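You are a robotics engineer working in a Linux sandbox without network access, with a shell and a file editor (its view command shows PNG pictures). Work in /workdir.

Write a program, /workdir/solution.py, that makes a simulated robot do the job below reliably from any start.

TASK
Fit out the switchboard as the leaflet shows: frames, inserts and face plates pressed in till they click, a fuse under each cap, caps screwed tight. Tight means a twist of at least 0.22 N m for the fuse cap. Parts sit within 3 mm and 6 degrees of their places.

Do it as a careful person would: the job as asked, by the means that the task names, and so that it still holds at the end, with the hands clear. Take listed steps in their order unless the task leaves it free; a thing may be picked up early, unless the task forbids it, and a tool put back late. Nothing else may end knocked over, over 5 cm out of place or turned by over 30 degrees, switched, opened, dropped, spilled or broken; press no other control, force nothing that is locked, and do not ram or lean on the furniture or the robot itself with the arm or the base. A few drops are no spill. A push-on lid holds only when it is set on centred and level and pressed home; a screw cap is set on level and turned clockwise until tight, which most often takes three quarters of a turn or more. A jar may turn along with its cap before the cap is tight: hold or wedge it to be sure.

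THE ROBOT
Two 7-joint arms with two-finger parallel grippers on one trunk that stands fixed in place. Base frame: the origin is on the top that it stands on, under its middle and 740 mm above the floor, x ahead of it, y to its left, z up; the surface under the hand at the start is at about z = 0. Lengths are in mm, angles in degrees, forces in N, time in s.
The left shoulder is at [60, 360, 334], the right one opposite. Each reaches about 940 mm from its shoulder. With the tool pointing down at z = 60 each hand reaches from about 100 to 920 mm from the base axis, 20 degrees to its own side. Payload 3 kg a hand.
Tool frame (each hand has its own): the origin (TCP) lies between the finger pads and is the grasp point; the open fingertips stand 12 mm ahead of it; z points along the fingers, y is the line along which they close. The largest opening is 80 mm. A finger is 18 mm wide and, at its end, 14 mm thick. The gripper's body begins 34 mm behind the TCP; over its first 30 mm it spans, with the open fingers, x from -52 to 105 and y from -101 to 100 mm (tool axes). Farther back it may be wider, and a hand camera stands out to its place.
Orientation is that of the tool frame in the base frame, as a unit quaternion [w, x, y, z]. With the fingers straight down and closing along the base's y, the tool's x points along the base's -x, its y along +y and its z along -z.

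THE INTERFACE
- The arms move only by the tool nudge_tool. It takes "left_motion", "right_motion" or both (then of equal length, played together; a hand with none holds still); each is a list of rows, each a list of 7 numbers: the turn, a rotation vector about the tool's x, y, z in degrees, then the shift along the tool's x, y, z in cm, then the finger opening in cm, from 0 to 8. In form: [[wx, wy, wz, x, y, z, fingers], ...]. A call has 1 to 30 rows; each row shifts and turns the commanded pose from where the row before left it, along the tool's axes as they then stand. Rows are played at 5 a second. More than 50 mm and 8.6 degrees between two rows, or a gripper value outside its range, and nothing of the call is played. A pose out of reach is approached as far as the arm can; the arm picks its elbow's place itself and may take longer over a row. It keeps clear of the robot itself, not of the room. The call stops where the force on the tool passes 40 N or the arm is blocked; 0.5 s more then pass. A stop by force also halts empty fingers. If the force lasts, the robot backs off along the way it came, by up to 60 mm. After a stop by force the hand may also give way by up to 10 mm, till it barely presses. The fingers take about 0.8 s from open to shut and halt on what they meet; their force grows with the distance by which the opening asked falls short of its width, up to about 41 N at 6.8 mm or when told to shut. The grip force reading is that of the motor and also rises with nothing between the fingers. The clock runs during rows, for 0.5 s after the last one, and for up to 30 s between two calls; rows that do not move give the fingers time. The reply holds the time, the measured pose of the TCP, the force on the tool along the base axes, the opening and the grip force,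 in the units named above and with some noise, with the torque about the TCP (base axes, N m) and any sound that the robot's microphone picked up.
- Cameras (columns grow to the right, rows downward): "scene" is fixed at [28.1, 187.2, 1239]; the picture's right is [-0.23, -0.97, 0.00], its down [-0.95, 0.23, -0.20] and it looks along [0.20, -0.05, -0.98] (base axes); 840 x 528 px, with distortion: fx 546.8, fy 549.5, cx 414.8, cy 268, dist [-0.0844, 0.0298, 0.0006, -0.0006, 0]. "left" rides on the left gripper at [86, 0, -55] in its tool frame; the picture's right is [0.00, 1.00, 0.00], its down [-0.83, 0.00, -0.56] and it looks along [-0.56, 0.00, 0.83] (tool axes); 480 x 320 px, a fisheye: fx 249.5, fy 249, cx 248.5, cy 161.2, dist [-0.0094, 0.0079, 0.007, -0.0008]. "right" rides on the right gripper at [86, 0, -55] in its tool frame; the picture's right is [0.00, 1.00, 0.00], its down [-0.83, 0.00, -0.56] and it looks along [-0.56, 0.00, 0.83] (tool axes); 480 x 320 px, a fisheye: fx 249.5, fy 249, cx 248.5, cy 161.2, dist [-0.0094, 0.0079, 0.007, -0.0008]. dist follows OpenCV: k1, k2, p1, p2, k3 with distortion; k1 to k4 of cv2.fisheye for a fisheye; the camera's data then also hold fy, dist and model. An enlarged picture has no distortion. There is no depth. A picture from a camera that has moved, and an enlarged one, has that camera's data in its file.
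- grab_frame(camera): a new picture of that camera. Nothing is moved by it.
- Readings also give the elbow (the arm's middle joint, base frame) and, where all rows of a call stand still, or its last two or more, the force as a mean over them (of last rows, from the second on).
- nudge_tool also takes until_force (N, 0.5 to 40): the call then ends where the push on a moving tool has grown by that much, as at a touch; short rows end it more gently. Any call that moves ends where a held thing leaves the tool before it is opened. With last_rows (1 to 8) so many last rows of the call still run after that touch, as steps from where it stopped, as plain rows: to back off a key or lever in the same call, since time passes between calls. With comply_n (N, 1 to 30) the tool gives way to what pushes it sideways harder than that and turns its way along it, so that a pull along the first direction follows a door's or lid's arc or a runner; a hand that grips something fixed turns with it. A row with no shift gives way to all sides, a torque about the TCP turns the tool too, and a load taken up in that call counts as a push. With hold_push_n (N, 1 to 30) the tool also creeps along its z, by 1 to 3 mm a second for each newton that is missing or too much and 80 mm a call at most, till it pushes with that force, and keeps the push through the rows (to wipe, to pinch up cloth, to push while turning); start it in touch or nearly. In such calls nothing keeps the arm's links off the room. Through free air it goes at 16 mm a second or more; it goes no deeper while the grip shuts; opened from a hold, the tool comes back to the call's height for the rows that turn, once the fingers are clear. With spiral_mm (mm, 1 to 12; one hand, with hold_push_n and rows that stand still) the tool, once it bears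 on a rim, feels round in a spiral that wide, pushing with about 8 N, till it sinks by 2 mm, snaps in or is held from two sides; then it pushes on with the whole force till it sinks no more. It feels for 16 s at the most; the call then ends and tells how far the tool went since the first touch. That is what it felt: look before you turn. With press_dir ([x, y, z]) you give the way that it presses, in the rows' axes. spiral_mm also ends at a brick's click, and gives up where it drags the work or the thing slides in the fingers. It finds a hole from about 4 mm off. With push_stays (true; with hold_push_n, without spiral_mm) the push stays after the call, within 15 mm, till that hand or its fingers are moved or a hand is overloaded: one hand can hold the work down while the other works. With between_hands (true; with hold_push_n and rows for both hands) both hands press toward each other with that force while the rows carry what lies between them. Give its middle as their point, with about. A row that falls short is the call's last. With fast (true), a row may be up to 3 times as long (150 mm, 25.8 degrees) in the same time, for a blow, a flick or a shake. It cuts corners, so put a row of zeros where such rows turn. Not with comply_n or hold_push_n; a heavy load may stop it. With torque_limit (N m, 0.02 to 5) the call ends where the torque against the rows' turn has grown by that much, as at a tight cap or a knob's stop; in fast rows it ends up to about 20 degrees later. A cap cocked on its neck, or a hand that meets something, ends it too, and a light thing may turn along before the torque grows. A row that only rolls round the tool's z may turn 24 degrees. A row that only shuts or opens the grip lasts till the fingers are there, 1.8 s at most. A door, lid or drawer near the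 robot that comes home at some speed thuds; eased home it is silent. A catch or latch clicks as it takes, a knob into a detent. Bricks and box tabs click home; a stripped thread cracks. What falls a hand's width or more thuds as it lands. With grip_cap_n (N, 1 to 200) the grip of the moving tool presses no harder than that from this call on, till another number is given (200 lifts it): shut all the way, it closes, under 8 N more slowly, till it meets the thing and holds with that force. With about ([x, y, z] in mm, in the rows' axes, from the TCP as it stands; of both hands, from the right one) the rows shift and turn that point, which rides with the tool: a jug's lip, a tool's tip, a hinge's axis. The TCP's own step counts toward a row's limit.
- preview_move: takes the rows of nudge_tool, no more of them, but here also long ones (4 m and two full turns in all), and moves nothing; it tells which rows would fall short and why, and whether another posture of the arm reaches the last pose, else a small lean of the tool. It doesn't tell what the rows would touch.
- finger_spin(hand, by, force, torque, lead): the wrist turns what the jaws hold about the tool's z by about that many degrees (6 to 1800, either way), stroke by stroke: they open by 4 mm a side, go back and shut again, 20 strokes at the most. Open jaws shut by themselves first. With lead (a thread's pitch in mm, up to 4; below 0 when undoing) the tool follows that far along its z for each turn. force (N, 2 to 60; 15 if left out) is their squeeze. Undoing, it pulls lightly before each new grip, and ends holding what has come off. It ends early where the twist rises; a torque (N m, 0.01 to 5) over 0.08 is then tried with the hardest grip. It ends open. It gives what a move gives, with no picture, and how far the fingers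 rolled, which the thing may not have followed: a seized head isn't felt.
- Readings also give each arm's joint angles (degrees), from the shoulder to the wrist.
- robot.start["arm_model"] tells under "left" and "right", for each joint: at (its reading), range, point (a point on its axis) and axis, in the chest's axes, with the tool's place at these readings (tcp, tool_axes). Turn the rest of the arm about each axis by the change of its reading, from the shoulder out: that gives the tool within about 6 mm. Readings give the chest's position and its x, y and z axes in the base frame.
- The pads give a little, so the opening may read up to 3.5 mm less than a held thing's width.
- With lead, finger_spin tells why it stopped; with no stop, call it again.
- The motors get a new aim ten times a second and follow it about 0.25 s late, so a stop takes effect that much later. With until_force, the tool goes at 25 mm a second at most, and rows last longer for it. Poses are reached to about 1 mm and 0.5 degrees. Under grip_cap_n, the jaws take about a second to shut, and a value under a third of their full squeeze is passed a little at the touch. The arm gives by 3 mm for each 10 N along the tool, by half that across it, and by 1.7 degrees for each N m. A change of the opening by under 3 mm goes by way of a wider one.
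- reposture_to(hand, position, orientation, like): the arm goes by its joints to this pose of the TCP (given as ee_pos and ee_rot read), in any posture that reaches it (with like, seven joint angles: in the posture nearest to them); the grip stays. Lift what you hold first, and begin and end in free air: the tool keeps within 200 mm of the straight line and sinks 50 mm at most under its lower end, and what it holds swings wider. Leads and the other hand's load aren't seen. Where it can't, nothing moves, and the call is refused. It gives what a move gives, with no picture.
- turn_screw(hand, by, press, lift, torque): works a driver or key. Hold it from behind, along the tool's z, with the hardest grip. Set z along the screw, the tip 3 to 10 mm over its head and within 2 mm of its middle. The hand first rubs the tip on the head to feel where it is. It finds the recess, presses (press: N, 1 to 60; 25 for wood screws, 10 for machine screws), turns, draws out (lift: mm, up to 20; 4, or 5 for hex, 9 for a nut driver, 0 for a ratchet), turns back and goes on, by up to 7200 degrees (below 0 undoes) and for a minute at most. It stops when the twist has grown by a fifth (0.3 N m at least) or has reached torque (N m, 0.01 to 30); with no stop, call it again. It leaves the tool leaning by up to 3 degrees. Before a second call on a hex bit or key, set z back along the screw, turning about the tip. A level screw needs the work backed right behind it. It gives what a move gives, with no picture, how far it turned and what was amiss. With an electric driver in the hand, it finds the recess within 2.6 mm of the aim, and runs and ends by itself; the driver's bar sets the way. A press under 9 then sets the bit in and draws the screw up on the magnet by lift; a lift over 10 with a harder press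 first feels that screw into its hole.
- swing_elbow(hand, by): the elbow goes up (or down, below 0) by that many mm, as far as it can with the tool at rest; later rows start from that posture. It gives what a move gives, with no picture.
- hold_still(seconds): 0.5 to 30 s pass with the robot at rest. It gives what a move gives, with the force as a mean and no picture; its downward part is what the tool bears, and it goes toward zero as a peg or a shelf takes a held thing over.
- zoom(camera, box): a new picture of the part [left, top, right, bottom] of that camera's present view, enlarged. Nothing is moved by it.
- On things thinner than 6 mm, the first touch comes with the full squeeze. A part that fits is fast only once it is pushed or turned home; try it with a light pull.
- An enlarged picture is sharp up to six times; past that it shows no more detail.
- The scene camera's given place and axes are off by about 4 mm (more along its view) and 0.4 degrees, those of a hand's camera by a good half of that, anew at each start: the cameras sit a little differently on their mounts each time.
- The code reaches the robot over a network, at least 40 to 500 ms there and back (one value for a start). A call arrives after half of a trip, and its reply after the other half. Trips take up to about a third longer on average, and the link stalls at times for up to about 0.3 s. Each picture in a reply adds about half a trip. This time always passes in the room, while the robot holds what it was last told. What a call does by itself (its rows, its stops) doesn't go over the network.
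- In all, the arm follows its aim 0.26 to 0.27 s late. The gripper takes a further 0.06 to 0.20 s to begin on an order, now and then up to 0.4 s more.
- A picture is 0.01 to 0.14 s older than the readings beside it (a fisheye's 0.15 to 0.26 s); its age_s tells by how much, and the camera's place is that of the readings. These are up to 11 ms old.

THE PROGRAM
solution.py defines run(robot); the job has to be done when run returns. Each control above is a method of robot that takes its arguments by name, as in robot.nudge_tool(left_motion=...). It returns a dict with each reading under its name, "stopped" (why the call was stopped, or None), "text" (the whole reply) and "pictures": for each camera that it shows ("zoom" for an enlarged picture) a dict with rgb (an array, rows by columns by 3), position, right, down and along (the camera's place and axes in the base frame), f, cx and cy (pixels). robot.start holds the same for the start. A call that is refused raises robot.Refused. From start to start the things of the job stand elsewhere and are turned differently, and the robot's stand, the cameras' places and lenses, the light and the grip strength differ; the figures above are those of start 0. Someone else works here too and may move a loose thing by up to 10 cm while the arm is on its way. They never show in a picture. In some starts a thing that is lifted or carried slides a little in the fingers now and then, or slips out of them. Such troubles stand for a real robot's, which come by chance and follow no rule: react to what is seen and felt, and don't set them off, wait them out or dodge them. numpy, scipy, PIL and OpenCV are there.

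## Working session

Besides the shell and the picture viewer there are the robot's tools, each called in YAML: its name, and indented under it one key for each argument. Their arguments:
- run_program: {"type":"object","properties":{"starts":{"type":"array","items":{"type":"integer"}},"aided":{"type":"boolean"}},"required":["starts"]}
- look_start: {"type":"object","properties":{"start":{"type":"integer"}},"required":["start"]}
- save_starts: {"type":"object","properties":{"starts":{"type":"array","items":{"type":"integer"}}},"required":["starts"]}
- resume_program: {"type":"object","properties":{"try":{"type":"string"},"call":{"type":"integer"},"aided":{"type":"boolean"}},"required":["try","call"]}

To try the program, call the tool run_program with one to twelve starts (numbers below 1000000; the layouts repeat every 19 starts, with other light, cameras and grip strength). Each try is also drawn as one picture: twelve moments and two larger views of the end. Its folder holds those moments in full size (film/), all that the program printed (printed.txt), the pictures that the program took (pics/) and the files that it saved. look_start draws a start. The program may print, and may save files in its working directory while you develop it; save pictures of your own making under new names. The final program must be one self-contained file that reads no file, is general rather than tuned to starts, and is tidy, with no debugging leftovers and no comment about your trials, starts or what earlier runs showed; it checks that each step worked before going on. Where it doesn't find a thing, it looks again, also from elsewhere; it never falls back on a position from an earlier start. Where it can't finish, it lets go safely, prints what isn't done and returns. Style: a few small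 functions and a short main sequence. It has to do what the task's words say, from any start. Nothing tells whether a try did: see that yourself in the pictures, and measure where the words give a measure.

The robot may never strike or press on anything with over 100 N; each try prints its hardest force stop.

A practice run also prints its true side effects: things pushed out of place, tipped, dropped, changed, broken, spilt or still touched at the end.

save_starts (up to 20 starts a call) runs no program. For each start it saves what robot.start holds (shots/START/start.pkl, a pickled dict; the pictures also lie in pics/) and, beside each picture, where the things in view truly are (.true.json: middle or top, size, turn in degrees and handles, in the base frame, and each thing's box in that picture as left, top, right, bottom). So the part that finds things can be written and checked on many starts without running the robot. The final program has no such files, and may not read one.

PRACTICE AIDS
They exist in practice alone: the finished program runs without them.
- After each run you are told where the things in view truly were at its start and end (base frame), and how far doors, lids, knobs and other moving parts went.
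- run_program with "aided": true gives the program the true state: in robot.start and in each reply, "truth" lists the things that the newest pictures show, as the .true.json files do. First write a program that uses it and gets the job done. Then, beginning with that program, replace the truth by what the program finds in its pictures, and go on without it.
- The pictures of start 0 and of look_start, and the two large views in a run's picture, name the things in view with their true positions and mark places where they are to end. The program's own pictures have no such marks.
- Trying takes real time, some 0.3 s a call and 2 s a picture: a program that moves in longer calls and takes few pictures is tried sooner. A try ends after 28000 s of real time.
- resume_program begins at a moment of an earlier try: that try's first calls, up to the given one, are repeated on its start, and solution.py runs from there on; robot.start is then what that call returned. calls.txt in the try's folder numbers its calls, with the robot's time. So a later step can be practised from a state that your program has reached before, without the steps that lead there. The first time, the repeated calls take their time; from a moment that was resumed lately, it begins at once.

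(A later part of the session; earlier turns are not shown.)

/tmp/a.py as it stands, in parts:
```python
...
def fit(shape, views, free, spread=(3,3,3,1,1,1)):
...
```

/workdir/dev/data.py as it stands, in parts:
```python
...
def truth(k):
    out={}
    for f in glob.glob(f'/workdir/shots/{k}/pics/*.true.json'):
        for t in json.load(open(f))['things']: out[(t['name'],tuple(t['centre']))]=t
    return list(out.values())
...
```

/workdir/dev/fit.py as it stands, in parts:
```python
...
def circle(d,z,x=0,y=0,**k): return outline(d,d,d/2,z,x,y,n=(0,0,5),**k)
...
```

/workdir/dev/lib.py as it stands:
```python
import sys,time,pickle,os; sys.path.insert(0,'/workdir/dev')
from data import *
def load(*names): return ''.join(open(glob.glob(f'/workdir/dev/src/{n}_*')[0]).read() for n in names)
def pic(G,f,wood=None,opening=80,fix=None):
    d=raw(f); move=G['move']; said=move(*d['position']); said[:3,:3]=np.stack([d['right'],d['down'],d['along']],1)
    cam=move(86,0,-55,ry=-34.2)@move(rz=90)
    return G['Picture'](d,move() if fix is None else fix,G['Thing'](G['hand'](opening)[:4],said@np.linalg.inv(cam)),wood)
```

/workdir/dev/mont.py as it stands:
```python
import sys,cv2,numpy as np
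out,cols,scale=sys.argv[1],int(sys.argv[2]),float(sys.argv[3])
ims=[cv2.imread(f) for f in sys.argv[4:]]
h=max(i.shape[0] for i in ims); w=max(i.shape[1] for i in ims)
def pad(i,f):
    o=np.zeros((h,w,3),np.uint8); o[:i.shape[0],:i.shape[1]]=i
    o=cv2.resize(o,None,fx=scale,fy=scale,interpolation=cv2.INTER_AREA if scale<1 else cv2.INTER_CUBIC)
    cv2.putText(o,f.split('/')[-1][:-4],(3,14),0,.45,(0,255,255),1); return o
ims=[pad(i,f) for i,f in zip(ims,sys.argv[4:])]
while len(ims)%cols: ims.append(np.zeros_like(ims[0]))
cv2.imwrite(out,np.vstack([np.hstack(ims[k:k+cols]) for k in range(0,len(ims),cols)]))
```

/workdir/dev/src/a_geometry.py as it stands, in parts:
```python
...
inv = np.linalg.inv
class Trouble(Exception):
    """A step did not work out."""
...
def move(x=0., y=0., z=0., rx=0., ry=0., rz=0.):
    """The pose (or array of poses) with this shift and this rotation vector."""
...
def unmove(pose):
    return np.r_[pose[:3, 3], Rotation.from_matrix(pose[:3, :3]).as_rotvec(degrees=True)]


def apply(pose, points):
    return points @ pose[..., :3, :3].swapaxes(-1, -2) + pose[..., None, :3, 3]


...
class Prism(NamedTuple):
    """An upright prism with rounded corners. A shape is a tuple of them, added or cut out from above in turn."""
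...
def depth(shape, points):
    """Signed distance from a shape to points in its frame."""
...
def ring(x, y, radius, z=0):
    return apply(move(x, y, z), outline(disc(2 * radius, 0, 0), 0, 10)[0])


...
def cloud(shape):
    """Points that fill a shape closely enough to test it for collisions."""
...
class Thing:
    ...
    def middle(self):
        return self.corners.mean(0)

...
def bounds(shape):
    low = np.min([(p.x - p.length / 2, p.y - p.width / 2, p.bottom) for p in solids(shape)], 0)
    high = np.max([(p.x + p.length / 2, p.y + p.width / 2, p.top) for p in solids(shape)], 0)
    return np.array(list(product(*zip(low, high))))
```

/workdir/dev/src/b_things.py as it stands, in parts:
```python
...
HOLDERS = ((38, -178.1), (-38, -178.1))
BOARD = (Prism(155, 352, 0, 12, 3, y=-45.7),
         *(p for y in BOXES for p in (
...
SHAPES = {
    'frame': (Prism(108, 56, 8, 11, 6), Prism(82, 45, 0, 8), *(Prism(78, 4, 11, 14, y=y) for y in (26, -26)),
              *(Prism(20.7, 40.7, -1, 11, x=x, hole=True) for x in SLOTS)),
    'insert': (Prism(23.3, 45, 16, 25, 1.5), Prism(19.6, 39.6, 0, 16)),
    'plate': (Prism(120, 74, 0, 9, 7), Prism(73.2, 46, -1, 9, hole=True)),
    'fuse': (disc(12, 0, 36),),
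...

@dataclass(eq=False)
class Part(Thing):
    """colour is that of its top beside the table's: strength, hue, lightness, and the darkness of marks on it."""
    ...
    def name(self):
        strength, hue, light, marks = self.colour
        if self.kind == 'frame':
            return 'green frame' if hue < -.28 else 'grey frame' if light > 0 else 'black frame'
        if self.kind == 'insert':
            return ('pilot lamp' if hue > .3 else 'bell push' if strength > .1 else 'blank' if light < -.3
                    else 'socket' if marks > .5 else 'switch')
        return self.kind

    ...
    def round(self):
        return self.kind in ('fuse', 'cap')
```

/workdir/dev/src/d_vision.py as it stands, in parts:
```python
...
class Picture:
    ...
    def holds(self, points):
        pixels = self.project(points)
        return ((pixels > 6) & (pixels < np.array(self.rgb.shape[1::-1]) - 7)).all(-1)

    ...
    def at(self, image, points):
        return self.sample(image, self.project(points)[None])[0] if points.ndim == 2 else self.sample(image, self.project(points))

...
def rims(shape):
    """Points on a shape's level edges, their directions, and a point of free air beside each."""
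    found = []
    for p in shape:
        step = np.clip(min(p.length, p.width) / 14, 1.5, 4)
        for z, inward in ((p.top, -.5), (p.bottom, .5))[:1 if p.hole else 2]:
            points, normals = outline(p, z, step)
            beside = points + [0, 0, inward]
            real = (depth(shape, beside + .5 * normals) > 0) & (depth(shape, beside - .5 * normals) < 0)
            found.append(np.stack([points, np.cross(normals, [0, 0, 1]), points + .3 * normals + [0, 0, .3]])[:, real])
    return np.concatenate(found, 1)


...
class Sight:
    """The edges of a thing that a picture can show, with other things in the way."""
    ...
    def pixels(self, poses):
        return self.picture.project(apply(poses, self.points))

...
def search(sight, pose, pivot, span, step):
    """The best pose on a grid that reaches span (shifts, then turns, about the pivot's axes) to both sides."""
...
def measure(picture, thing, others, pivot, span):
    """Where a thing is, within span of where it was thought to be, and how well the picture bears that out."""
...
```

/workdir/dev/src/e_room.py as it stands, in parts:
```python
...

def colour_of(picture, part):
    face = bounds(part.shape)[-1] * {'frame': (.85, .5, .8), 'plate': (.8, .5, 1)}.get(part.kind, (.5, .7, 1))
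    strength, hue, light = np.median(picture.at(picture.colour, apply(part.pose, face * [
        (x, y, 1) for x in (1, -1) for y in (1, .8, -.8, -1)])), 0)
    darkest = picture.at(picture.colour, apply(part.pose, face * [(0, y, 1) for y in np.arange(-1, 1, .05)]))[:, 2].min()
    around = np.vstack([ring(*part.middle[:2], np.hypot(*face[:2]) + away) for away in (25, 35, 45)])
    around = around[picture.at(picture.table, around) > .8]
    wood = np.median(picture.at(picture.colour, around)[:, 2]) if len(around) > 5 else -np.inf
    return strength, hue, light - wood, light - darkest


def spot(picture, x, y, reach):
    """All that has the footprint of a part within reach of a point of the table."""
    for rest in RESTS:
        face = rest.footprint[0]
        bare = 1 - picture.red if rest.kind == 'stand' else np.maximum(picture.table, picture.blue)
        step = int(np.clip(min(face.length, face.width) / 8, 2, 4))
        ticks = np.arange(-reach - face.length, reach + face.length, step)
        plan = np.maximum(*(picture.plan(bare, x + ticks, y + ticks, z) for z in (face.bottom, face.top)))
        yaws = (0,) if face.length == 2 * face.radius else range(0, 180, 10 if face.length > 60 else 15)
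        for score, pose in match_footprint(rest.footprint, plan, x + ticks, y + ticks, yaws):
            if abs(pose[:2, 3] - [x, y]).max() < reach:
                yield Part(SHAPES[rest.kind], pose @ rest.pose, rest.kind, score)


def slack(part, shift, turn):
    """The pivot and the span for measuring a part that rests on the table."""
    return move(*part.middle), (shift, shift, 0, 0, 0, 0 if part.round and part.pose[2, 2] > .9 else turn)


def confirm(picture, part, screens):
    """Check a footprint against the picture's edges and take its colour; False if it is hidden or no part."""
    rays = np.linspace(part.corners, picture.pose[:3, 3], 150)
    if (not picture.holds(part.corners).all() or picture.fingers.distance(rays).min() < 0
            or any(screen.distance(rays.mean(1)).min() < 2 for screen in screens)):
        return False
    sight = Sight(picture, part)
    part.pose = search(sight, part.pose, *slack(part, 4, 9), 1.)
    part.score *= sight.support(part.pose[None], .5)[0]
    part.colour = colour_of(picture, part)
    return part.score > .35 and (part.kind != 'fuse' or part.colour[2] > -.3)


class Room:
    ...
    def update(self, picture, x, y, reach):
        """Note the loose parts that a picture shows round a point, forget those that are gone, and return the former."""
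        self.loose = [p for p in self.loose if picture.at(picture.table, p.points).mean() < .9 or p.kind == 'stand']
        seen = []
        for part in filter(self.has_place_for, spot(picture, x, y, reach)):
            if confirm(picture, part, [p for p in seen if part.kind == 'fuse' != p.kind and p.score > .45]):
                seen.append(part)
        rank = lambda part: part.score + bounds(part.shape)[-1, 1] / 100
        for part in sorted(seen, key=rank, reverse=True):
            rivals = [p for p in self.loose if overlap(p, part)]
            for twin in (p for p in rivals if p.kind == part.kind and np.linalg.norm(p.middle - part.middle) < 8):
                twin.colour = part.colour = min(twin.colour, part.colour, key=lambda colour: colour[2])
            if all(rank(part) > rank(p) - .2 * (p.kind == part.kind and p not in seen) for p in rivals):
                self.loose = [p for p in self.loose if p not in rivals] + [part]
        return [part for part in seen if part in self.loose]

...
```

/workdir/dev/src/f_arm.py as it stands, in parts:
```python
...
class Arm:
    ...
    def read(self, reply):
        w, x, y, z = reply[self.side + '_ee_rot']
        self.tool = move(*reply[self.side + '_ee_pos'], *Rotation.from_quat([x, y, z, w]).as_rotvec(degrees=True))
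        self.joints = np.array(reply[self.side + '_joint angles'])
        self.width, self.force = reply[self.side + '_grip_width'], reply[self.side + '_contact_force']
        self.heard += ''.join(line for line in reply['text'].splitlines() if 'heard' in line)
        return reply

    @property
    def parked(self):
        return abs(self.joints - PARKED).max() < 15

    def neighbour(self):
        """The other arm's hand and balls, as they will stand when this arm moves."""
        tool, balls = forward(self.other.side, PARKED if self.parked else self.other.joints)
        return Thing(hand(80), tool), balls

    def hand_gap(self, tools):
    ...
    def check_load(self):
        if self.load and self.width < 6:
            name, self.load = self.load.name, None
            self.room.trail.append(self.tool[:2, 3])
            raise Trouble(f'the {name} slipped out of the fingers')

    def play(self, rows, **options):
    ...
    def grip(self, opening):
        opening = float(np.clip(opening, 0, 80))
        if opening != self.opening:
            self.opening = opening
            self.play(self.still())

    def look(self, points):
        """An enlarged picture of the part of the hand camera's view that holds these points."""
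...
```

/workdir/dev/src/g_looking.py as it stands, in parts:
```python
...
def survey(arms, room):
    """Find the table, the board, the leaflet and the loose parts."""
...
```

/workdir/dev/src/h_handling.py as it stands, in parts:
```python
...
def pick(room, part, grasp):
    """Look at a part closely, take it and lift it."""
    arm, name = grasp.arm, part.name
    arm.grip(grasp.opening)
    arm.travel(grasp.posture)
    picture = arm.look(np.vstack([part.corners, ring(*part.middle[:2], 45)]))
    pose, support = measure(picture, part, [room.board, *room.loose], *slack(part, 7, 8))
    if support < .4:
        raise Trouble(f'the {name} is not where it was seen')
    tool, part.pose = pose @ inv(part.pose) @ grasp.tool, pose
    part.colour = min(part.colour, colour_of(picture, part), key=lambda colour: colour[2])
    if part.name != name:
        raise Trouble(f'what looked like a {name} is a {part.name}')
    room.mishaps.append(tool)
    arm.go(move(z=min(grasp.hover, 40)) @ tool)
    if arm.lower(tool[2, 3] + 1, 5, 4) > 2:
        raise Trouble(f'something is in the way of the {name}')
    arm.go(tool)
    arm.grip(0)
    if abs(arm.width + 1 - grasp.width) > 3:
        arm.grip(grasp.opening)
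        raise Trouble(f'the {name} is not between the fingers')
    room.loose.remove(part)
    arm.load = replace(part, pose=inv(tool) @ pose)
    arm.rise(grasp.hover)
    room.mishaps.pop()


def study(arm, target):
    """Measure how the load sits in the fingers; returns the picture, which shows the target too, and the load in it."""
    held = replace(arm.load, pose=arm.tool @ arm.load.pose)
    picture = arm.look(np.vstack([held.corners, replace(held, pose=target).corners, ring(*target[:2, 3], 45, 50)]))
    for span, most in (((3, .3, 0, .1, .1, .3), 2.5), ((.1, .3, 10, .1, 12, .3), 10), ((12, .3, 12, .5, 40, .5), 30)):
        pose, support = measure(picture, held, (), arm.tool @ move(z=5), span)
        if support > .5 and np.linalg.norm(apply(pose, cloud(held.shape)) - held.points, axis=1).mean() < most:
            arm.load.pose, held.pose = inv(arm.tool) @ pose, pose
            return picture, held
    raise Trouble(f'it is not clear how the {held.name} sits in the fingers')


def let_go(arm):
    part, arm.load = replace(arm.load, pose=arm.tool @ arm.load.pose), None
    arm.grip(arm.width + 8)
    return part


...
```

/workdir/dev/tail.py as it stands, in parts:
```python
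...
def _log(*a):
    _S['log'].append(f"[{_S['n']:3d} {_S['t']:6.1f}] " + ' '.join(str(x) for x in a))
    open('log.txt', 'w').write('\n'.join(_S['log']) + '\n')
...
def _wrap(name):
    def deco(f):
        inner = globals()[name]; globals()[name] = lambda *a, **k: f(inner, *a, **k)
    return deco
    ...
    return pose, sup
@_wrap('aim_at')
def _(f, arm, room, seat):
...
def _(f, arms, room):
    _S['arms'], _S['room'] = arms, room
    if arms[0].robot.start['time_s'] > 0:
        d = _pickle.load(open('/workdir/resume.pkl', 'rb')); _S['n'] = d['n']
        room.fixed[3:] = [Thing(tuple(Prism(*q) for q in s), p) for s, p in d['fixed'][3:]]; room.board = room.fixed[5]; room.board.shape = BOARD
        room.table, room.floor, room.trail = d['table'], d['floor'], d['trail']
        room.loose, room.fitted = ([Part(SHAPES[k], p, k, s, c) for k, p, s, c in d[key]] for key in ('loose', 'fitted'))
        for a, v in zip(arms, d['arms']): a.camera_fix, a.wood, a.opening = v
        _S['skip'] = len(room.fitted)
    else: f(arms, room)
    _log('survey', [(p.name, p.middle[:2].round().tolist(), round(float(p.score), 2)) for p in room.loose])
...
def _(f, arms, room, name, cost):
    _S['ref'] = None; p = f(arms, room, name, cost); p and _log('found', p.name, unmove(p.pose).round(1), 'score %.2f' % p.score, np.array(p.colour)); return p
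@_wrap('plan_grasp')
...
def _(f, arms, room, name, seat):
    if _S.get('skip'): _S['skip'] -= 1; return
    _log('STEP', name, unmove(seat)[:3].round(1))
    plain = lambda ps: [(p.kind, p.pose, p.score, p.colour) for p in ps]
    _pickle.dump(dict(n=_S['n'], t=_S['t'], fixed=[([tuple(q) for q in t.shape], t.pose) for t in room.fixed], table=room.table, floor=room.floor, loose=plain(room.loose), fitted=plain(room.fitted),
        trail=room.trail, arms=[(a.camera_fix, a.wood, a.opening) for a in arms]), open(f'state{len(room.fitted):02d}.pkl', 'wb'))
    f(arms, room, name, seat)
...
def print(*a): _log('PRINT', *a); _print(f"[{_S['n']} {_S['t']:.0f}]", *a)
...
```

```bash
cd /workdir; cat >> dev/lib.py <<'E'
def picfile(run, call):
    d=glob.glob(f'/workdir/runs/{run}*')[0]
    calls=[int(l.split()[0]) for l in open(d+'/calls.txt') if 'zoom' in l]; files=sorted(glob.glob(d+'/pics/*_zoom.png'),key=lambda f:int(os.path.basename(f).split('_')[0]))
    return dict(zip(calls[::-1],files[::-1]))[call]
E
cp /tmp/a.py dev/fitshape.py; cat > /tmp/b.py <<'E'
exec(open('/workdir/dev/fitshape.py').read().split("if __name__")[0])
d=pickle.load(open('runs/027_start2/state00.pkl','rb')); fix=d['arms'][1][0]
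sh=list(SHAPES['frame']); sh[1]=sh[1]._replace(width=52,length=80); sh=tuple(sh)
views=[]
for c,x,y,t,k in ((116,280.7,375,0.3,1),(137,437.6,333.9,-1.6,1),(158,131.5,70.4,96.8,1),(91,340.5,446.4,90,0),(66,152.4,463.6,109.6,0)):
    p=pic(globals(),picfile('027',c),np.array([.35,.4]),34,d['arms'][k][0]); part=Part(sh,move(x,y,rz=t),'frame')
    pose,s=measure(p,part,(),*slack(part,5,3)); print(unmove(pose).round(1),s); views.append((p,pose))
free=[((0,),'length'),((0,),'width'),((0,),'bottom'),((1,),'length'),((1,),'width'),((2,3),'length'),((2,3),'width'),((2,3),'top'),((4,5,6),'length'),((4,5,6),'width')]
sh=fit(sh,views,free,(2,2,.3,.2,.2,1))
ims=[]
for p,pose in views[:4]:
    im=cv2.resize(p.rgb,None,fx=2,fy=2); im=(255*(im/255)**.6).astype('u1')[...,::-1].copy()
    for u in Sight(p,Thing(sh,pose)).pixels(pose): cv2.circle(im,tuple(((u+.5)*2*16-8).round().astype(int).tolist()),16,(0,255,255),-1,cv2.LINE_AA,4)
    ims.append(cv2.resize(im,(800,800))[130:670])
cv2.imwrite('/tmp/m.png',np.vstack([np.hstack(ims[:2]),np.hstack(ims[2:])]))
E
dev/py /tmp/b.py
```

```text
[280.8 373.7  -0.   -0.   -0.    0.3] 0.62965155
[437.6 333.9  -0.   -0.   -0.   -1.6] 0.74806213
[131.5  70.4  -0.    0.    0.   96.8] 0.7223426
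[340.5 446.4  -0.    0.    0.   89.8] 0.68863857
[152.4 463.6  -0.   -0.   -0.  109.5] 0.7310499
[(0, 'length', 107.92), (0, 'width', 56.09), (0, 'bottom', 8.29), (1, 'length', 80.26), (1, 'width', 52.64), (2, 'length', 77.94), (2, 'width', 3.95), (2, 'top', 13.86), (4, 'length', 20.56), (4, 'width', 40.61)]
[(0, 'length', 107.89), (0, 'width', 56.17), (0, 'bottom', 8.57), (1, 'length', 80.16), (1, 'width', 52.99), (2, 'length', 77.93), (2, 'width', 3.91), (2, 'top', 13.81), (4, 'length', 20.53), (4, 'width', 40.57)]
[(0, 'length', 107.87), (0, 'width', 56.24), (0, 'bottom', 8.76), (1, 'length', 80.02), (1, 'width', 53.27), (2, 'length', 77.92), (2, 'width', 3.89), (2, 'top', 13.78), (4, 'length', 20.52), (4, 'width', 40.56)]
```

View /tmp/m.png

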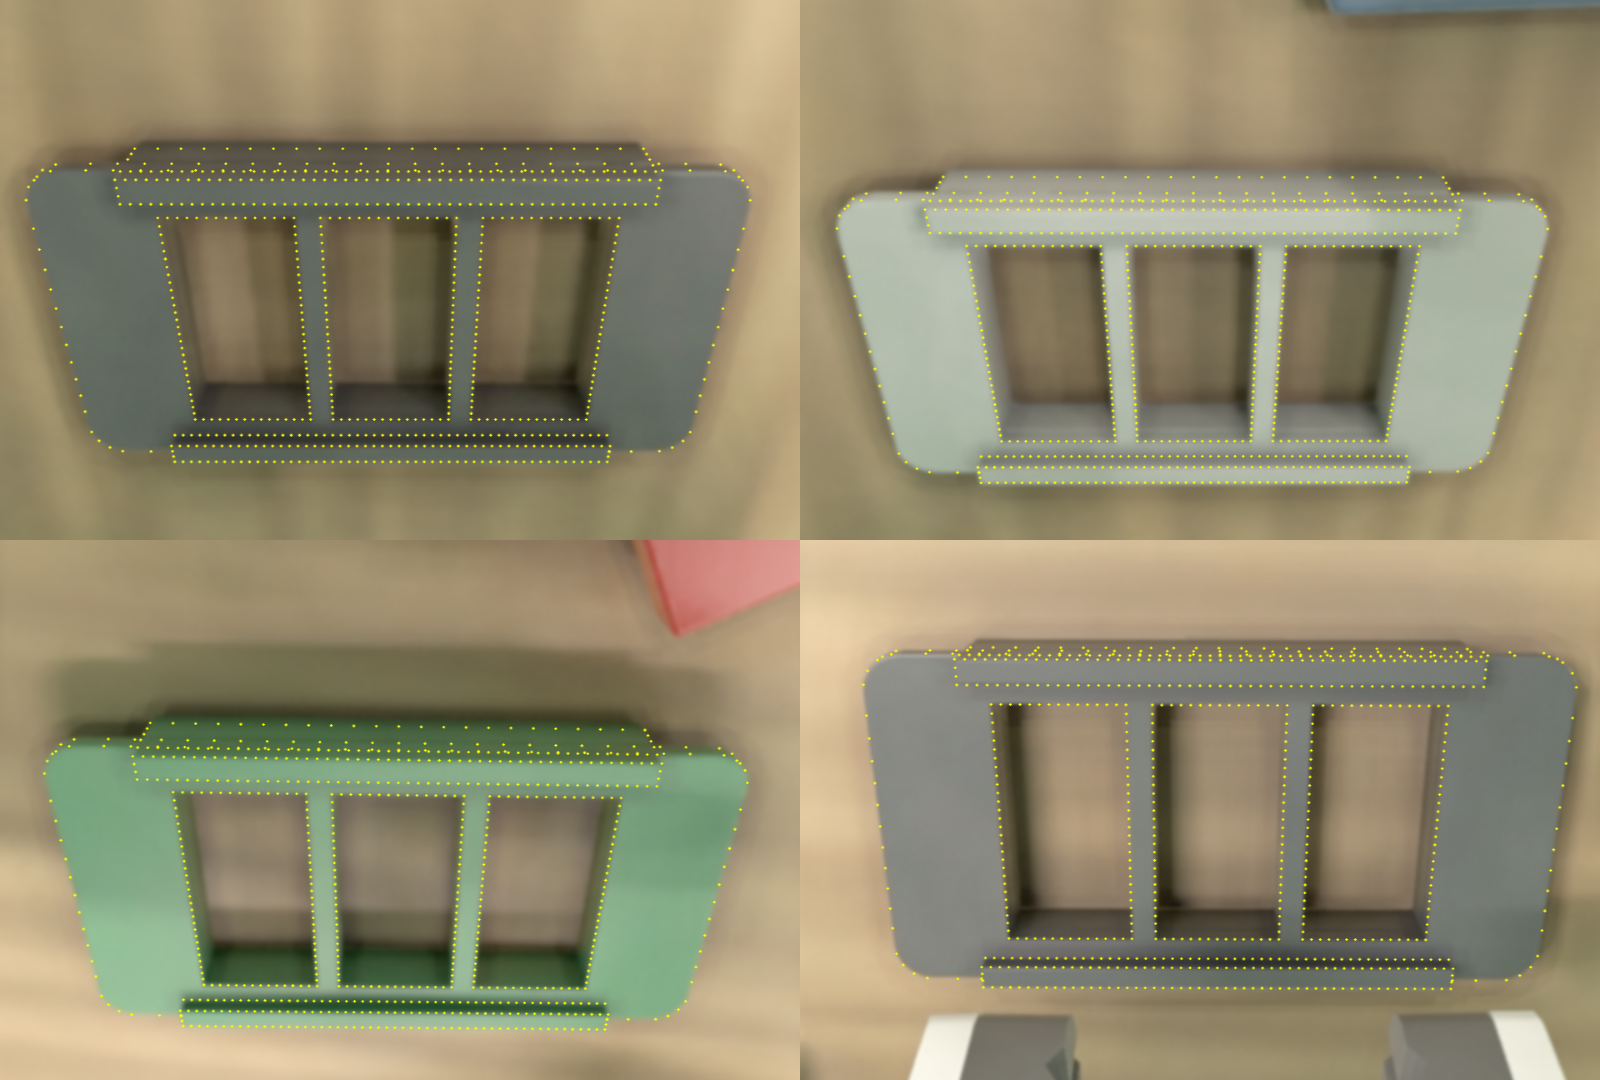

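```bash
cd /workdir; r=runs/027_start2; dev/py dev/mont.py /tmp/m.png 4 0.4 $r/o254* $r/o259* $r/o267*insert* $r/o277* $r/o283* $r/o291* $r/o205* $r/o249*; dev/log 027 298 330 | head -22
```

```text
298 found pilot lamp [559.8 -505. 0. 0. 0. 90.] score 0.76 [0.14 0.87 -0.25 0.05]
298 grasp right cost 3 w 45 57 ready z [0. -0. -1.] hover 55 [-9. 22. -6. 133. 5. 26. 70.]
301 measure pilot lamp [-0.2 -0.58 -0. -0. -0. 0.5] sup 0.74
303 nudge_ r until_=5 [560.1, -504.9, 24.4] F [0.3, 0.7, -0.1] w 56.9 
310 measure pilot lamp [0.44 0. 0. 0.02 -0.03 -0.06] sup 0.67
310 seat [0.34 1.28 -0.02 -0.02 -0.01 0.06] level 63.3
311 repost r rel [-0.2 -0. 17.3] F [-0.5, 0.2, 0.0] w 44.6 
312 repost r rel [-0.2 0.3 12.9] F [-0.3, 0.7, 0.2] w 44.6 
313 nudge_ r until_=8 rel [-0.2 0.1 7.2] F [0.4, 0.0, 1.0] w 44.6 row 7: F changed by as much as was
314 nudge_ r rel [-0. -1.1 7.1] F [-0.1, 0.7, -0.2] w 52.6 
318 nudge_ r until_=6 rel [-0.3 0.6 13.1] F [0.1, 0.1, 0.5] w 30.2 row 14: F changed by as much as wa heard: snap
320 measure pilot lamp [0.57 0.27 -0. -0. -0. 0.47] sup 0.75
320 STEP switch [315.5 143.1 39.]
```

View /tmp/m.png

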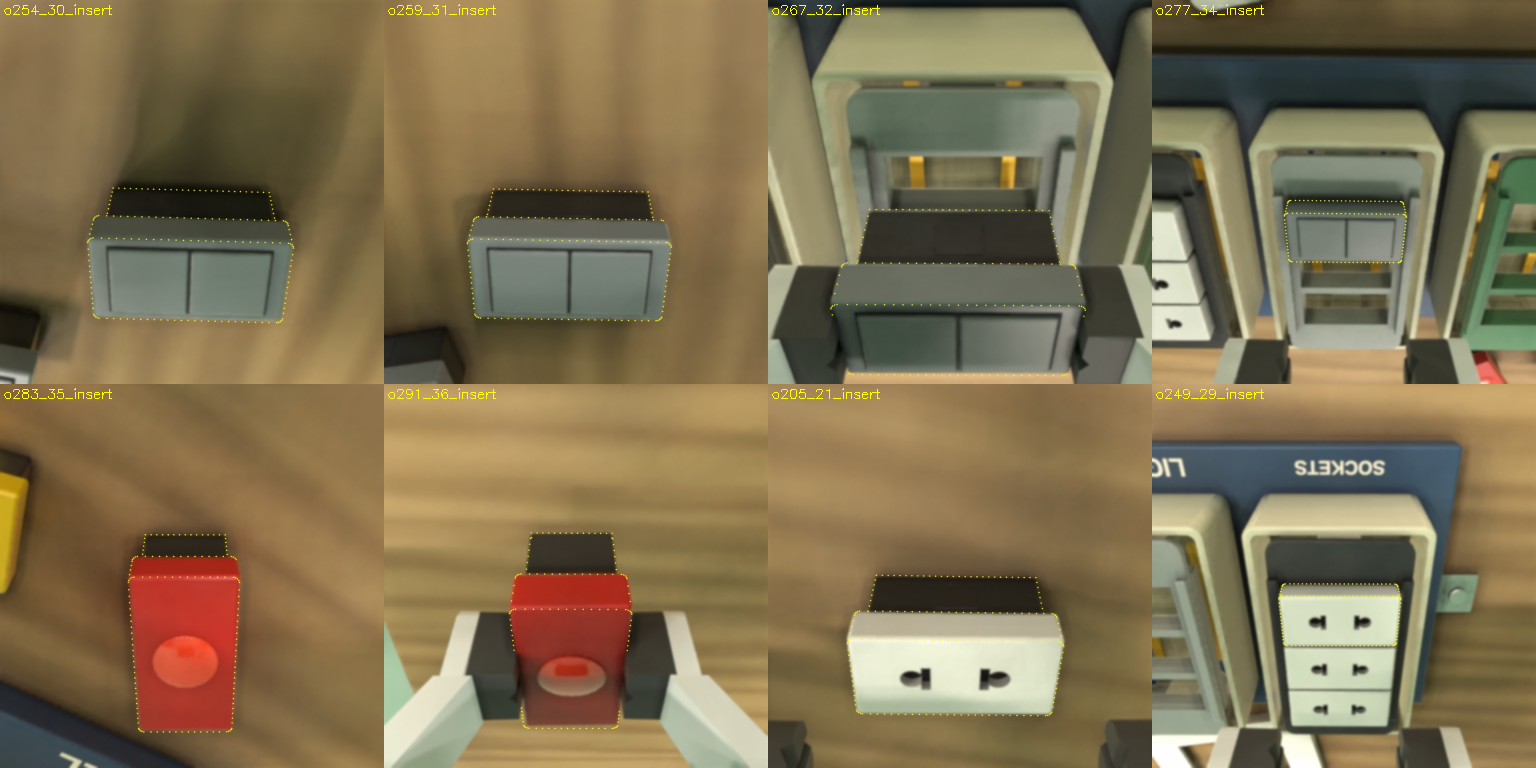

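```bash
cd /workdir; cat dev/data.py; cat /tmp/t.py | head -40
```

```text
import json,glob,cv2,numpy as np,sys
sys.path.insert(0,'/workdir')
np.set_printoptions(precision=2,suppress=True,linewidth=170)
RUNS={int(d.split('start')[1])%19:d for d in sorted(glob.glob('/workdir/runs/01[456]_start*'))}
def raw(f):
    d=json.load(open(f[:-4]+'.json')); d['rgb']=cv2.imread(f)[...,::-1].copy(); return d
def zooms(d): return sorted(glob.glob(d+'/pics/*zoom.png'),key=lambda f:int(f.split('/')[-1].split('_')[0]))
def survey(k):
    z=zooms(RUNS[k])
    return z[:2], [f for f in z[3:] if not (k in(3,9) and f==z[7])], z[7] if k in (3,9) else z[2]
def truth(k):
    out={}
    for f in glob.glob(f'/workdir/shots/{k}/pics/*.true.json'):
        for t in json.load(open(f))['things']: out[(t['name'],tuple(t['centre']))]=t
    return list(out.values())
def grid(ims,cols):
    h=max(i.shape[0] for i in ims); w=max(i.shape[1] for i in ims)
    ims=[cv2.copyMakeBorder(i if i.ndim==3 else np.dstack([i]*3),0,h-i.shape[0],0,w-i.shape[1],0) for i in ims]
    while len(ims)%cols: ims.append(np.zeros_like(ims[0]))
    return np.vstack([np.hstack(ims[k:k+cols]) for k in range(0,len(ims),cols)])
def show(ims,cols,out='/tmp/m.png'): cv2.imwrite(out,grid([np.clip(i,0,255).astype('u1') for i in ims],cols)[...,::-1])
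from lib import *
from multiprocessing import Pool
exec(load(*'abcde'))
F=pickle.load(open('/tmp/found.pkl','rb'))
def one(k):
    t=time.time()
    ov,tiles,leaf=survey(k); ov=[pic(globals(),f) for f in ov]
    pics=[pic(globals(),f,ov[int(i<4)].wood) for i,f in enumerate(tiles)]
    ext,B,L,_=F[k]; room=Room(); room.find_table(ov); ok=room.find_furniture(pics); t1=time.time()
    line=f'{k} {room.table.ravel()[1:]-np.array(ext)[[1,0,2]]} {(unmove(room.board.pose)-unmove(B))[[0,1,5]].round(1)} {(unmove(room.fixed[-1].pose)-unmove(L))[[0,1,5]].round()}'
    cols=[]
    tr=truth(k)
    for p in pics:
        room.update(p,*p.pose[:2,3],270)
    for n in SHAPES:
        line+=' '+n+':'
        for o in sorted(room.loose,key=lambda o:-o.score):
            if o.kind!=n: continue
            m=[x for x in tr if np.hypot(*(o.middle[:2]-x['centre'][:2]))<14]; true=m[0]['name'] if m else None
            for x in m: x['hit']=o
            line+=' %s%d'%('*' if m else '',o.score*100)+('L' if abs(o.pose[2,2])<.5 else '')+(f'!{o.name}/{true}' if m and o.name.split()[0] not in true else '')
            cols.append((true or '?'+o.name,o.colour))
    print(line,'MISS',[(x['name'],x['centre']) for x in tr if 'hit' not in x],np.diff([t,t1,time.time()]).round(),flush=True)
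    return room,cols
out=list(map(one,range(19)))
pickle.dump([o[0] for o in out],open('/tmp/rooms.pkl','wb'))
names={}
for r,cols in out:
    for n,c in cols: names.setdefault(n,[]).append(c)
for n,v in sorted(names.items()): print(n,len(v),np.min(v,0),np.median(v,0),np.max(v,0))
```

```bash
cd /workdir; python - <<'E'
p='dev/src/b_things.py'; s=open(p).read()
s=s.replace("Prism(82, 45, 0, 8)","Prism(78, 56, 0, 8)")
s=s.replace("BOARD = (Prism(155, 352, 0, 12, 3, y=-45.7),","BOARD = (Prism(155.6, 352.5, 0, 12, 3, y=-45.7),")
s=s.replace("'socket' if marks > .5","'socket' if marks > .25")
open(p,'w').write(s)
p='dev/src/d_vision.py'; s=open(p).read()
s=s.replace("""            beside = points + [0, 0, inward]
            real = (depth(shape, beside + .5 * normals) > 0) & (depth(shape, beside - .5 * normals) < 0)
""","""            free = lambda out, up: depth(shape, points + out * normals + [0, 0, up]) > 0
            flush = free(.5, -inward) & ~free(-.5, -inward)
            real = free(.5, inward) & ~free(-.5, inward) & ~flush
""")
open(p,'w').write(s)
p='dev/src/e_room.py'; s=open(p).read()
s=s.replace("""    darkest = picture.at(picture.colour, apply(part.pose, face * [(0, y, 1) for y in np.arange(-1, 1, .05)]))[:, 2].min()
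""","""    pins = np.array([(0, s * y, face[2]) for s in (1, -1) for y in range(7, 13)])
    holes = picture.at(picture.colour, apply(part.pose, pins))[:, 2].mean()
""").replace("light - darkest","light - holes")
open(p,'w').write(s)
E
cat > /tmp/c.py <<'E'
from lib import *
exec(load(*'abcde'))
R=pickle.load(open('/tmp/rooms.pkl','rb')); names={}
for k in range(19):
    ov,tiles,leaf=survey(k); ov=[pic(globals(),f) for f in ov]; tr=truth(k)
    for i,f in enumerate(tiles):
        p=pic(globals(),f,ov[int(i<4)].wood)
        for o in R[k].loose:
            m=[x for x in tr if np.hypot(*(o.middle[:2]-x['centre'][:2]))<14]
            if o.kind=='insert' and m and p.holds(o.corners).all():
                part=Part(SHAPES['insert'],o.pose,'insert',1.)
                part.pose=search(Sight(p,part),part.pose,*slack(part,10,1),1.5) if len(Sight(p,part).points)>12 else part.pose
                if confirm(p,part,[]) and part.score>.6: names.setdefault(m[0]['name'],[]).append(part.colour)
for n,v in sorted(names.items()): print(n,len(v),*np.percentile(v,[0,3,50,97,100],axis=0).T.round(2))
E
dev/py /tmp/c.py
```

```text
bell push 42 [0.08 0.12 0.78 1.07 1.09] [-0.63 -0.62 -0.4  -0.12 -0.12] [-0.02 -0.01  0.09  0.38  0.45] [0.06 0.07 0.08 0.11 0.13]
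blank insert 82 [-0.37 -0.36 -0.34 -0.33 -0.32] [-0.17 -0.15 -0.06  0.02  0.04] [-0.98 -0.76 -0.55  0.11  0.25] [-0.04 -0.03 -0.01  0.01  0.03]
pilot lamp 42 [-0.14 -0.06  0.2   0.38  0.41] [0.4  0.56 0.9  0.99 1.01] [-0.43 -0.33 -0.22  0.13  0.32] [-0.12 -0.11 -0.03  0.04  0.07]
socket insert 113 [-0.4  -0.37 -0.33 -0.31 -0.3 ] [-0.12 -0.1  -0.05 -0.01 -0.  ] [0.53 0.58 0.66 0.76 0.79] [0.35 0.41 0.74 0.97 1.12]
switch insert 84 [-0.41 -0.4  -0.39 -0.37 -0.36] [-0.13 -0.11 -0.06 -0.01  0.01] [0.06 0.13 0.2  0.42 0.44] [-0.04 -0.03 -0.01  0.01  0.01]
```

```bash
cd /workdir; python - <<'E'
p='dev/src/b_things.py'; s=open(p).read()
a=s.index("@dataclass(eq=False)\nclass Part"); b=s.index("    @property\n    def round")
s=s[:a]+'''class Colour(NamedTuple):
    """A part's top beside the table's, then how dark a socket's holes and (if close enough) a switch's groove are."""
    strength: float = 0.
    hue: float = 0.
    light: float = np.inf
    holes: float = 0.
    groove: float = None

    def merge(self, other):
        """Of two looks at a part, the darker one has less glare."""
        darker = min(self, other, key=lambda colour: colour.light)
        return darker._replace(groove=self.groove if other.groove is None else other.groove)


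@dataclass(eq=False)
class Part(Thing):
    kind: str = ''
    score: float = 0.
    colour: Colour = Colour()

    @property
    def name(self):
        strength, hue, light, holes, groove = self.colour
        if self.kind == 'frame':
            return 'green frame' if hue < -.28 else 'grey frame' if light > 0 else 'black frame'
        if self.kind == 'insert':
            grooved = light > -.3 if groove is None else groove > .15
            return ('pilot lamp' if hue > .3 else 'bell push' if strength > -.12 else 'socket' if holes > .2
                    else 'switch' if grooved else 'blank')
        return self.kind

'''+s[b:]
open(p,'w').write(s)
p='dev/src/e_room.py'; s=open(p).read()
a=s.index("def colour_of"); b=s.index("def spot")
s=s[:a]+'''def colour_of(picture, part):
    face = bounds(part.shape)[-1] * {'frame': (.85, .5, .8), 'plate': (.8, .5, 1)}.get(part.kind, (.5, .7, 1))
    on_top = lambda xs, ys: picture.at(picture.colour, apply(part.pose, np.array(list(product(xs, ys, face[2:])))))
    strength, hue, light = np.median(on_top(face[0] * np.array([1, -1]), face[1] * np.array([1, .8, -.8, -1])), 0)
    holes, groove = on_top([0], np.r_[-12:-6, 7:13])[:, 2].mean(), on_top([0], np.arange(-2, 2, .2))[:, 2].min()
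    around = np.vstack([ring(*part.middle[:2], np.hypot(*face[:2]) + away) for away in (25, 35, 45)])
    around = around[picture.at(picture.table, around) > .8]
    wood = np.median(picture.at(picture.colour, around)[:, 2]) if len(around) > 5 else -np.inf
    close = np.linalg.norm(picture.pose[:3, 3] - part.middle) < picture.focal / 2.5
    return Colour(strength, hue, light - wood, light - holes, light - groove if close else None)


'''+s[b:]
s=s.replace("part.colour[2] > -.3","part.colour.light > -.3")
s=s.replace("twin.colour = part.colour = min(twin.colour, part.colour, key=lambda colour: colour[2])","twin.colour = part.colour = twin.colour.merge(part.colour)")
open(p,'w').write(s)

p='dev/src/h_handling.py'; s=open(p).read()
s=s.replace("part.colour = min(part.colour, colour_of(picture, part), key=lambda colour: colour[2])","part.colour = part.colour.merge(colour_of(picture, part))")
s=s.replace("""    arm.load = replace(part, pose=inv(tool) @ pose)
""","""    x, _, z = (inv(arm.tool) @ tool)[:3, 3]
    arm.load = replace(part, pose=move(x, 0, z) @ inv(tool) @ pose)
""")
a=s.index("def study"); b=s.index("def let_go")
s=s[:a]+'''def study(arm, target):
    """See whether the load has slid in the fingers; returns the picture, which shows the target too, and the load."""
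    held = replace(arm.load, pose=arm.tool @ arm.load.pose)
    picture = arm.look(np.vstack([held.corners, replace(held, pose=target).corners, ring(*target[:2, 3], 45, 50)]))
    for span, most in (((3, .3, 0, .1, .1, .3), 2.5), ((.1, .3, 10, .1, 12, .3), 10), ((12, .3, 12, .5, 40, .5), 30)):
        pose, support = measure(picture, held, (), arm.tool @ move(z=5), span)
        if support > .5 and np.linalg.norm(apply(pose, cloud(held.shape)) - held.points, axis=1).mean() < most:
            if span[2]:
                arm.load.pose, held.pose = inv(arm.tool) @ pose, pose
            return picture, held
    raise Trouble(f'it is not clear how the {held.name} sits in the fingers')


'''+s[b:]
open(p,'w').write(s)
p='dev/src/f_arm.py'; s=open(p).read()
s=s.replace("""            self.room.trail.append(self.tool[:2, 3])
""","""            self.room.trail.append(self.tool[:2, 3])
            self.grip(14)
""")
open(p,'w').write(s)
p='dev/tail.py'; s=open(p).read()
s=s.replace("(p.kind, p.pose, p.score, p.colour)","(p.kind, p.pose, p.score, tuple(p.colour))").replace("Part(SHAPES[k], p, k, s, c)","Part(SHAPES[k], p, k, s, Colour(*c))").replace("np.array(p.colour))","np.array(p.colour, float))")
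s=s.replace("@_wrap('aim_at')","""@_wrap('colour_of')
def _(f, picture, part):
    c = f(picture, part)
    if c.groove is not None and part.kind == 'insert': _log('  colour', np.array(c))
    return c
@_wrap('aim_at')""")
open(p,'w').write(s)
E
dev/build
```

```text
1319 solution.py
```

run_program:
  starts: [1,5,8]

```text
start 1: the program ran to its end; ended at 510 s after 331 calls; force stops 0; side effects: none; picture: runs/028_start1/film.png
truly, at the start (base frame, mm): cartridge fuse middle [370.0, 10.0, 6.0], turned 90.0 degrees; cartridge fuse middle [254.0, 118.0, 18.0], turned 147.0 degrees; black mounting frame middle [161.0, 197.0, 7.0], turned 117.0 degrees; socket insert middle [305.0, -102.0, 13.0], turned 166.0 degrees; socket insert middle [509.0, 63.0, 13.0], turned 142.0 degrees; face plate middle [512.0, 179.0, 5.0], turned -2.0 degrees; grey mounting frame middle [289.0, 724.0, 7.0], turned 52.0 degrees; switch insert middle [81.0, -211.0, 13.0], turned -30.0 degrees; pilot lamp middle [555.0, -115.0, 13.0], turned 52.0 degrees; switch insert middle [454.0, -187.0, 13.0], turned 174.0 degrees; face plate middle [383.0, 487.0, 5.0], turned -89.0 degrees; green mounting frame middle [619.0, 530.0, 7.0], turned -10.0 degrees; blank insert middle [387.0, -259.0, 13.0], turned 176.0 degrees; bell push middle [75.0, -73.0, 13.0], turned 48.0 degrees; face plate middle [435.0, 723.0, 5.0], turned -50.0 degrees; fuse cap middle [228.0, -65.0, 15.0], turned 83.0 degrees
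truly, at the end (base frame, mm): cartridge fuse middle [370.0, 10.0, 6.0], turned 90.0 degrees; cartridge fuse middle [254.0, 118.0, 18.0], turned 147.0 degrees; black mounting frame middle [340.0, 328.0, 51.0], turned 90.0 degrees; socket insert middle [305.0, -102.0, 13.0], turned 166.0 degrees; socket insert middle [347.0, -328.0, 13.0], turned -67.0 degrees; socket insert middle [521.0, 601.0, 13.0], turned -180.0 degrees; face plate middle [512.0, 179.0, 5.0], turned -2.0 degrees; grey mounting frame middle [340.0, 242.0, 51.0], turned 90.0 degrees; switch insert middle [81.0, -211.0, 13.0], turned -30.0 degrees; pilot lamp middle [555.0, -115.0, 13.0], turned 52.0 degrees; switch insert middle [454.0, -187.0, 13.0], turned 174.0 degrees; face plate middle [383.0, 487.0, 5.0], turned -89.0 degrees; green mounting frame middle [340.0, 156.0, 51.0], turned -90.0 degrees; blank insert middle [387.0, -259.0, 13.0], turned 176.0 degrees; bell push middle [75.0, -73.0, 13.0], turned 48.0 degrees; face plate middle [435.0, 723.0, 5.0], turned -50.0 degrees
[322 494] Stopped: the socket could not be fitted. Not fitted: socket, socket, socket, switch, pilot lamp, switch, blank, bell push, blank, plate, plate, plate, fuse, fuse, cap, cap.
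fitted 3 calls 331 sim 509.9 real 379 cpu 63

start 5: the program ran to its end; ended at 1283 s after 794 calls; force stops 1, the hardest at 40 N; side effects: none; picture: runs/028_start5/film.png
truly, at the start (base frame, mm): cartridge fuse middle [458.0, 65.0, 18.0], turned 111.0 degrees; cartridge fuse middle [276.0, 14.0, 18.0], turned -82.0 degrees; black mounting frame middle [108.0, 544.0, 7.0], turned 99.0 degrees; socket insert middle [493.0, -155.0, 13.0], turned 121.0 degrees; socket insert middle [113.0, 104.0, 13.0], turned -48.0 degrees; socket insert middle [319.0, -231.0, 13.0], turned 166.0 degrees; face plate middle [490.0, 234.0, 5.0], turned -171.0 degrees; grey mounting frame middle [182.0, 683.0, 7.0], turned -37.0 degrees; switch insert middle [413.0, -160.0, 13.0], turned -128.0 degrees; pilot lamp middle [403.0, -23.0, 13.0], turned -121.0 degrees; switch insert middle [526.0, 12.0, 13.0], turned -156.0 degrees; face plate middle [438.0, 548.0, 5.0], turned -84.0 degrees; green mounting frame middle [280.0, 498.0, 7.0], turned -25.0 degrees; blank insert middle [173.0, -276.0, 13.0], turned -26.0 degrees; bell push middle [502.0, -241.0, 13.0], turned -165.0 degrees; blank insert middle [585.0, -135.0, 13.0], turned 122.0 degrees
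truly, at the end (base frame, mm): cartridge fuse middle [458.0, 65.0, 18.0], turned 111.0 degrees; cartridge fuse middle [276.0, 14.0, 18.0], turned -82.0 degrees; black mounting frame middle [340.0, 328.0, 51.0], turned -90.0 degrees; socket insert middle [340.0, 328.0, 52.0], turned -90.0 degrees; socket insert middle [364.0, 328.0, 52.0], turned -90.0 degrees; face plate middle [160.0, 165.0, 5.0], turned -180.0 degrees; grey mounting frame middle [340.0, 242.0, 51.0], turned -90.0 degrees; switch insert middle [316.0, 242.0, 52.0], turned -91.0 degrees; pilot lamp middle [340.0, 242.0, 52.0], turned -90.0 degrees; switch insert middle [364.0, 242.0, 52.0], turned 90.0 degrees; face plate middle [560.0, -236.0, 5.0], turned 180.0 degrees; green mounting frame middle [340.0, 156.0, 51.0], turned -90.0 degrees; blank insert middle [316.0, 156.0, 52.0], turned -90.0 degrees; bell push middle [340.0, 156.0, 52.0], turned -91.0 degrees; blank insert middle [364.0, 156.0, 52.0], turned -90.0 degrees; face plate middle [340.0, 327.0, 57.0], turned -90.0 degrees
[86 166] the black frame is not between the fingers; trying again
[521 817] the plate does not go in; trying again
[574 905] the plate did not click; trying again
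[610 973] the plate does not go in; trying again
[652 1041] the plate does not go in; trying again
[694 1122] the plate does not go in; trying again
[736 1190] the plate does not go in; trying again
[778 1266] the plate does not go in; trying again
[778 1266] Stopped: the plate could not be fitted. Not fitted: plate, plate, plate, fuse, fuse, cap, cap.
fitted 12 calls 788 sim 1282.7 real 1060 cpu 119

start 8: the program ran to its end; ended at 1448 s after 724 calls; force stops 0; side effects: none; picture: runs/028_start8/film.png
truly, at the start (base frame, mm): cartridge fuse middle [78.0, -58.0, 18.0], turned 87.0 degrees; cartridge fuse middle [578.0, -195.0, 18.0], turned -81.0 degrees; black mounting frame middle [320.0, 596.0, 7.0], turned -5.0 degrees; socket insert middle [181.0, 75.0, 13.0], turned 157.0 degrees; socket insert middle [411.0, -140.0, 13.0], turned -120.0 degrees; socket insert middle [500.0, -127.0, 13.0], turned -91.0 degrees; face plate middle [502.0, 374.0, 5.0], turned -87.0 degrees; grey mounting frame middle [73.0, 545.0, 7.0], turned -20.0 degrees; switch insert middle [591.0, -17.0, 13.0], turned -71.0 degrees; pilot lamp middle [347.0, -226.0, 13.0], turned 60.0 degrees; switch insert middle [179.0, -46.0, 13.0], turned -175.0 degrees; face plate middle [487.0, 518.0, 5.0], turned -80.0 degrees; green mounting frame middle [288.0, 471.0, 7.0], turned 59.0 degrees; blank insert middle [468.0, 116.0, 13.0], turned 140.0 degrees; bell push middle [604.0, -106.0, 13.0], turned -103.0 degrees; blank insert middle [254.0, -87.0, 13.0], turned -36.0 degrees
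truly, at the end (base frame, mm): cartridge fuse middle [78.0, -58.0, 18.0], turned 87.0 degrees; cartridge fuse middle [578.0, -195.0, 18.0], turned -81.0 degrees; black mounting frame middle [340.0, 328.0, 51.0], turned -90.0 degrees; socket insert middle [364.0, 328.0, 52.0], turned -90.0 degrees; socket insert middle [340.0, 328.0, 52.0], turned -90.0 degrees; socket insert middle [316.0, 328.0, 52.0], turned 90.0 degrees; face plate middle [160.0, 164.0, 5.0], turned 180.0 degrees; grey mounting frame middle [340.0, 242.0, 51.0], turned 90.0 degrees; switch insert middle [316.0, 242.0, 52.0], turned 91.0 degrees; pilot lamp middle [340.0, 242.0, 52.0], turned 90.0 degrees; switch insert middle [364.0, 242.0, 52.0], turned -90.0 degrees; face plate middle [561.0, -395.0, 5.0], turned -180.0 degrees; green mounting frame middle [340.0, 156.0, 51.0], turned -90.0 degrees; blank insert middle [364.0, 156.0, 52.0], turned 91.0 degrees; bell push middle [340.0, 156.0, 52.0], turned -90.0 degrees; blank insert middle [316.0, 156.0, 52.0], turned 90.0 degrees
[60 138] the black frame is not where it was seen; trying again
[468 865] the plate did not click; trying again
[505 962] the plate does not go in; trying again
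[546 1064] the plate does not go in; trying again
[588 1158] the plate does not go in; trying again
[630 1242] the plate does not go in; trying again
[672 1336] the plate does not go in; trying again
[714 1428] the plate does not go in; trying again
[714 1428] Stopped: the plate could not be fitted. Not fitted: plate, plate, plate, fuse, fuse, cap, cap.
fitted 12 calls 724 sim 1447.7 real 1191 cpu 113
```

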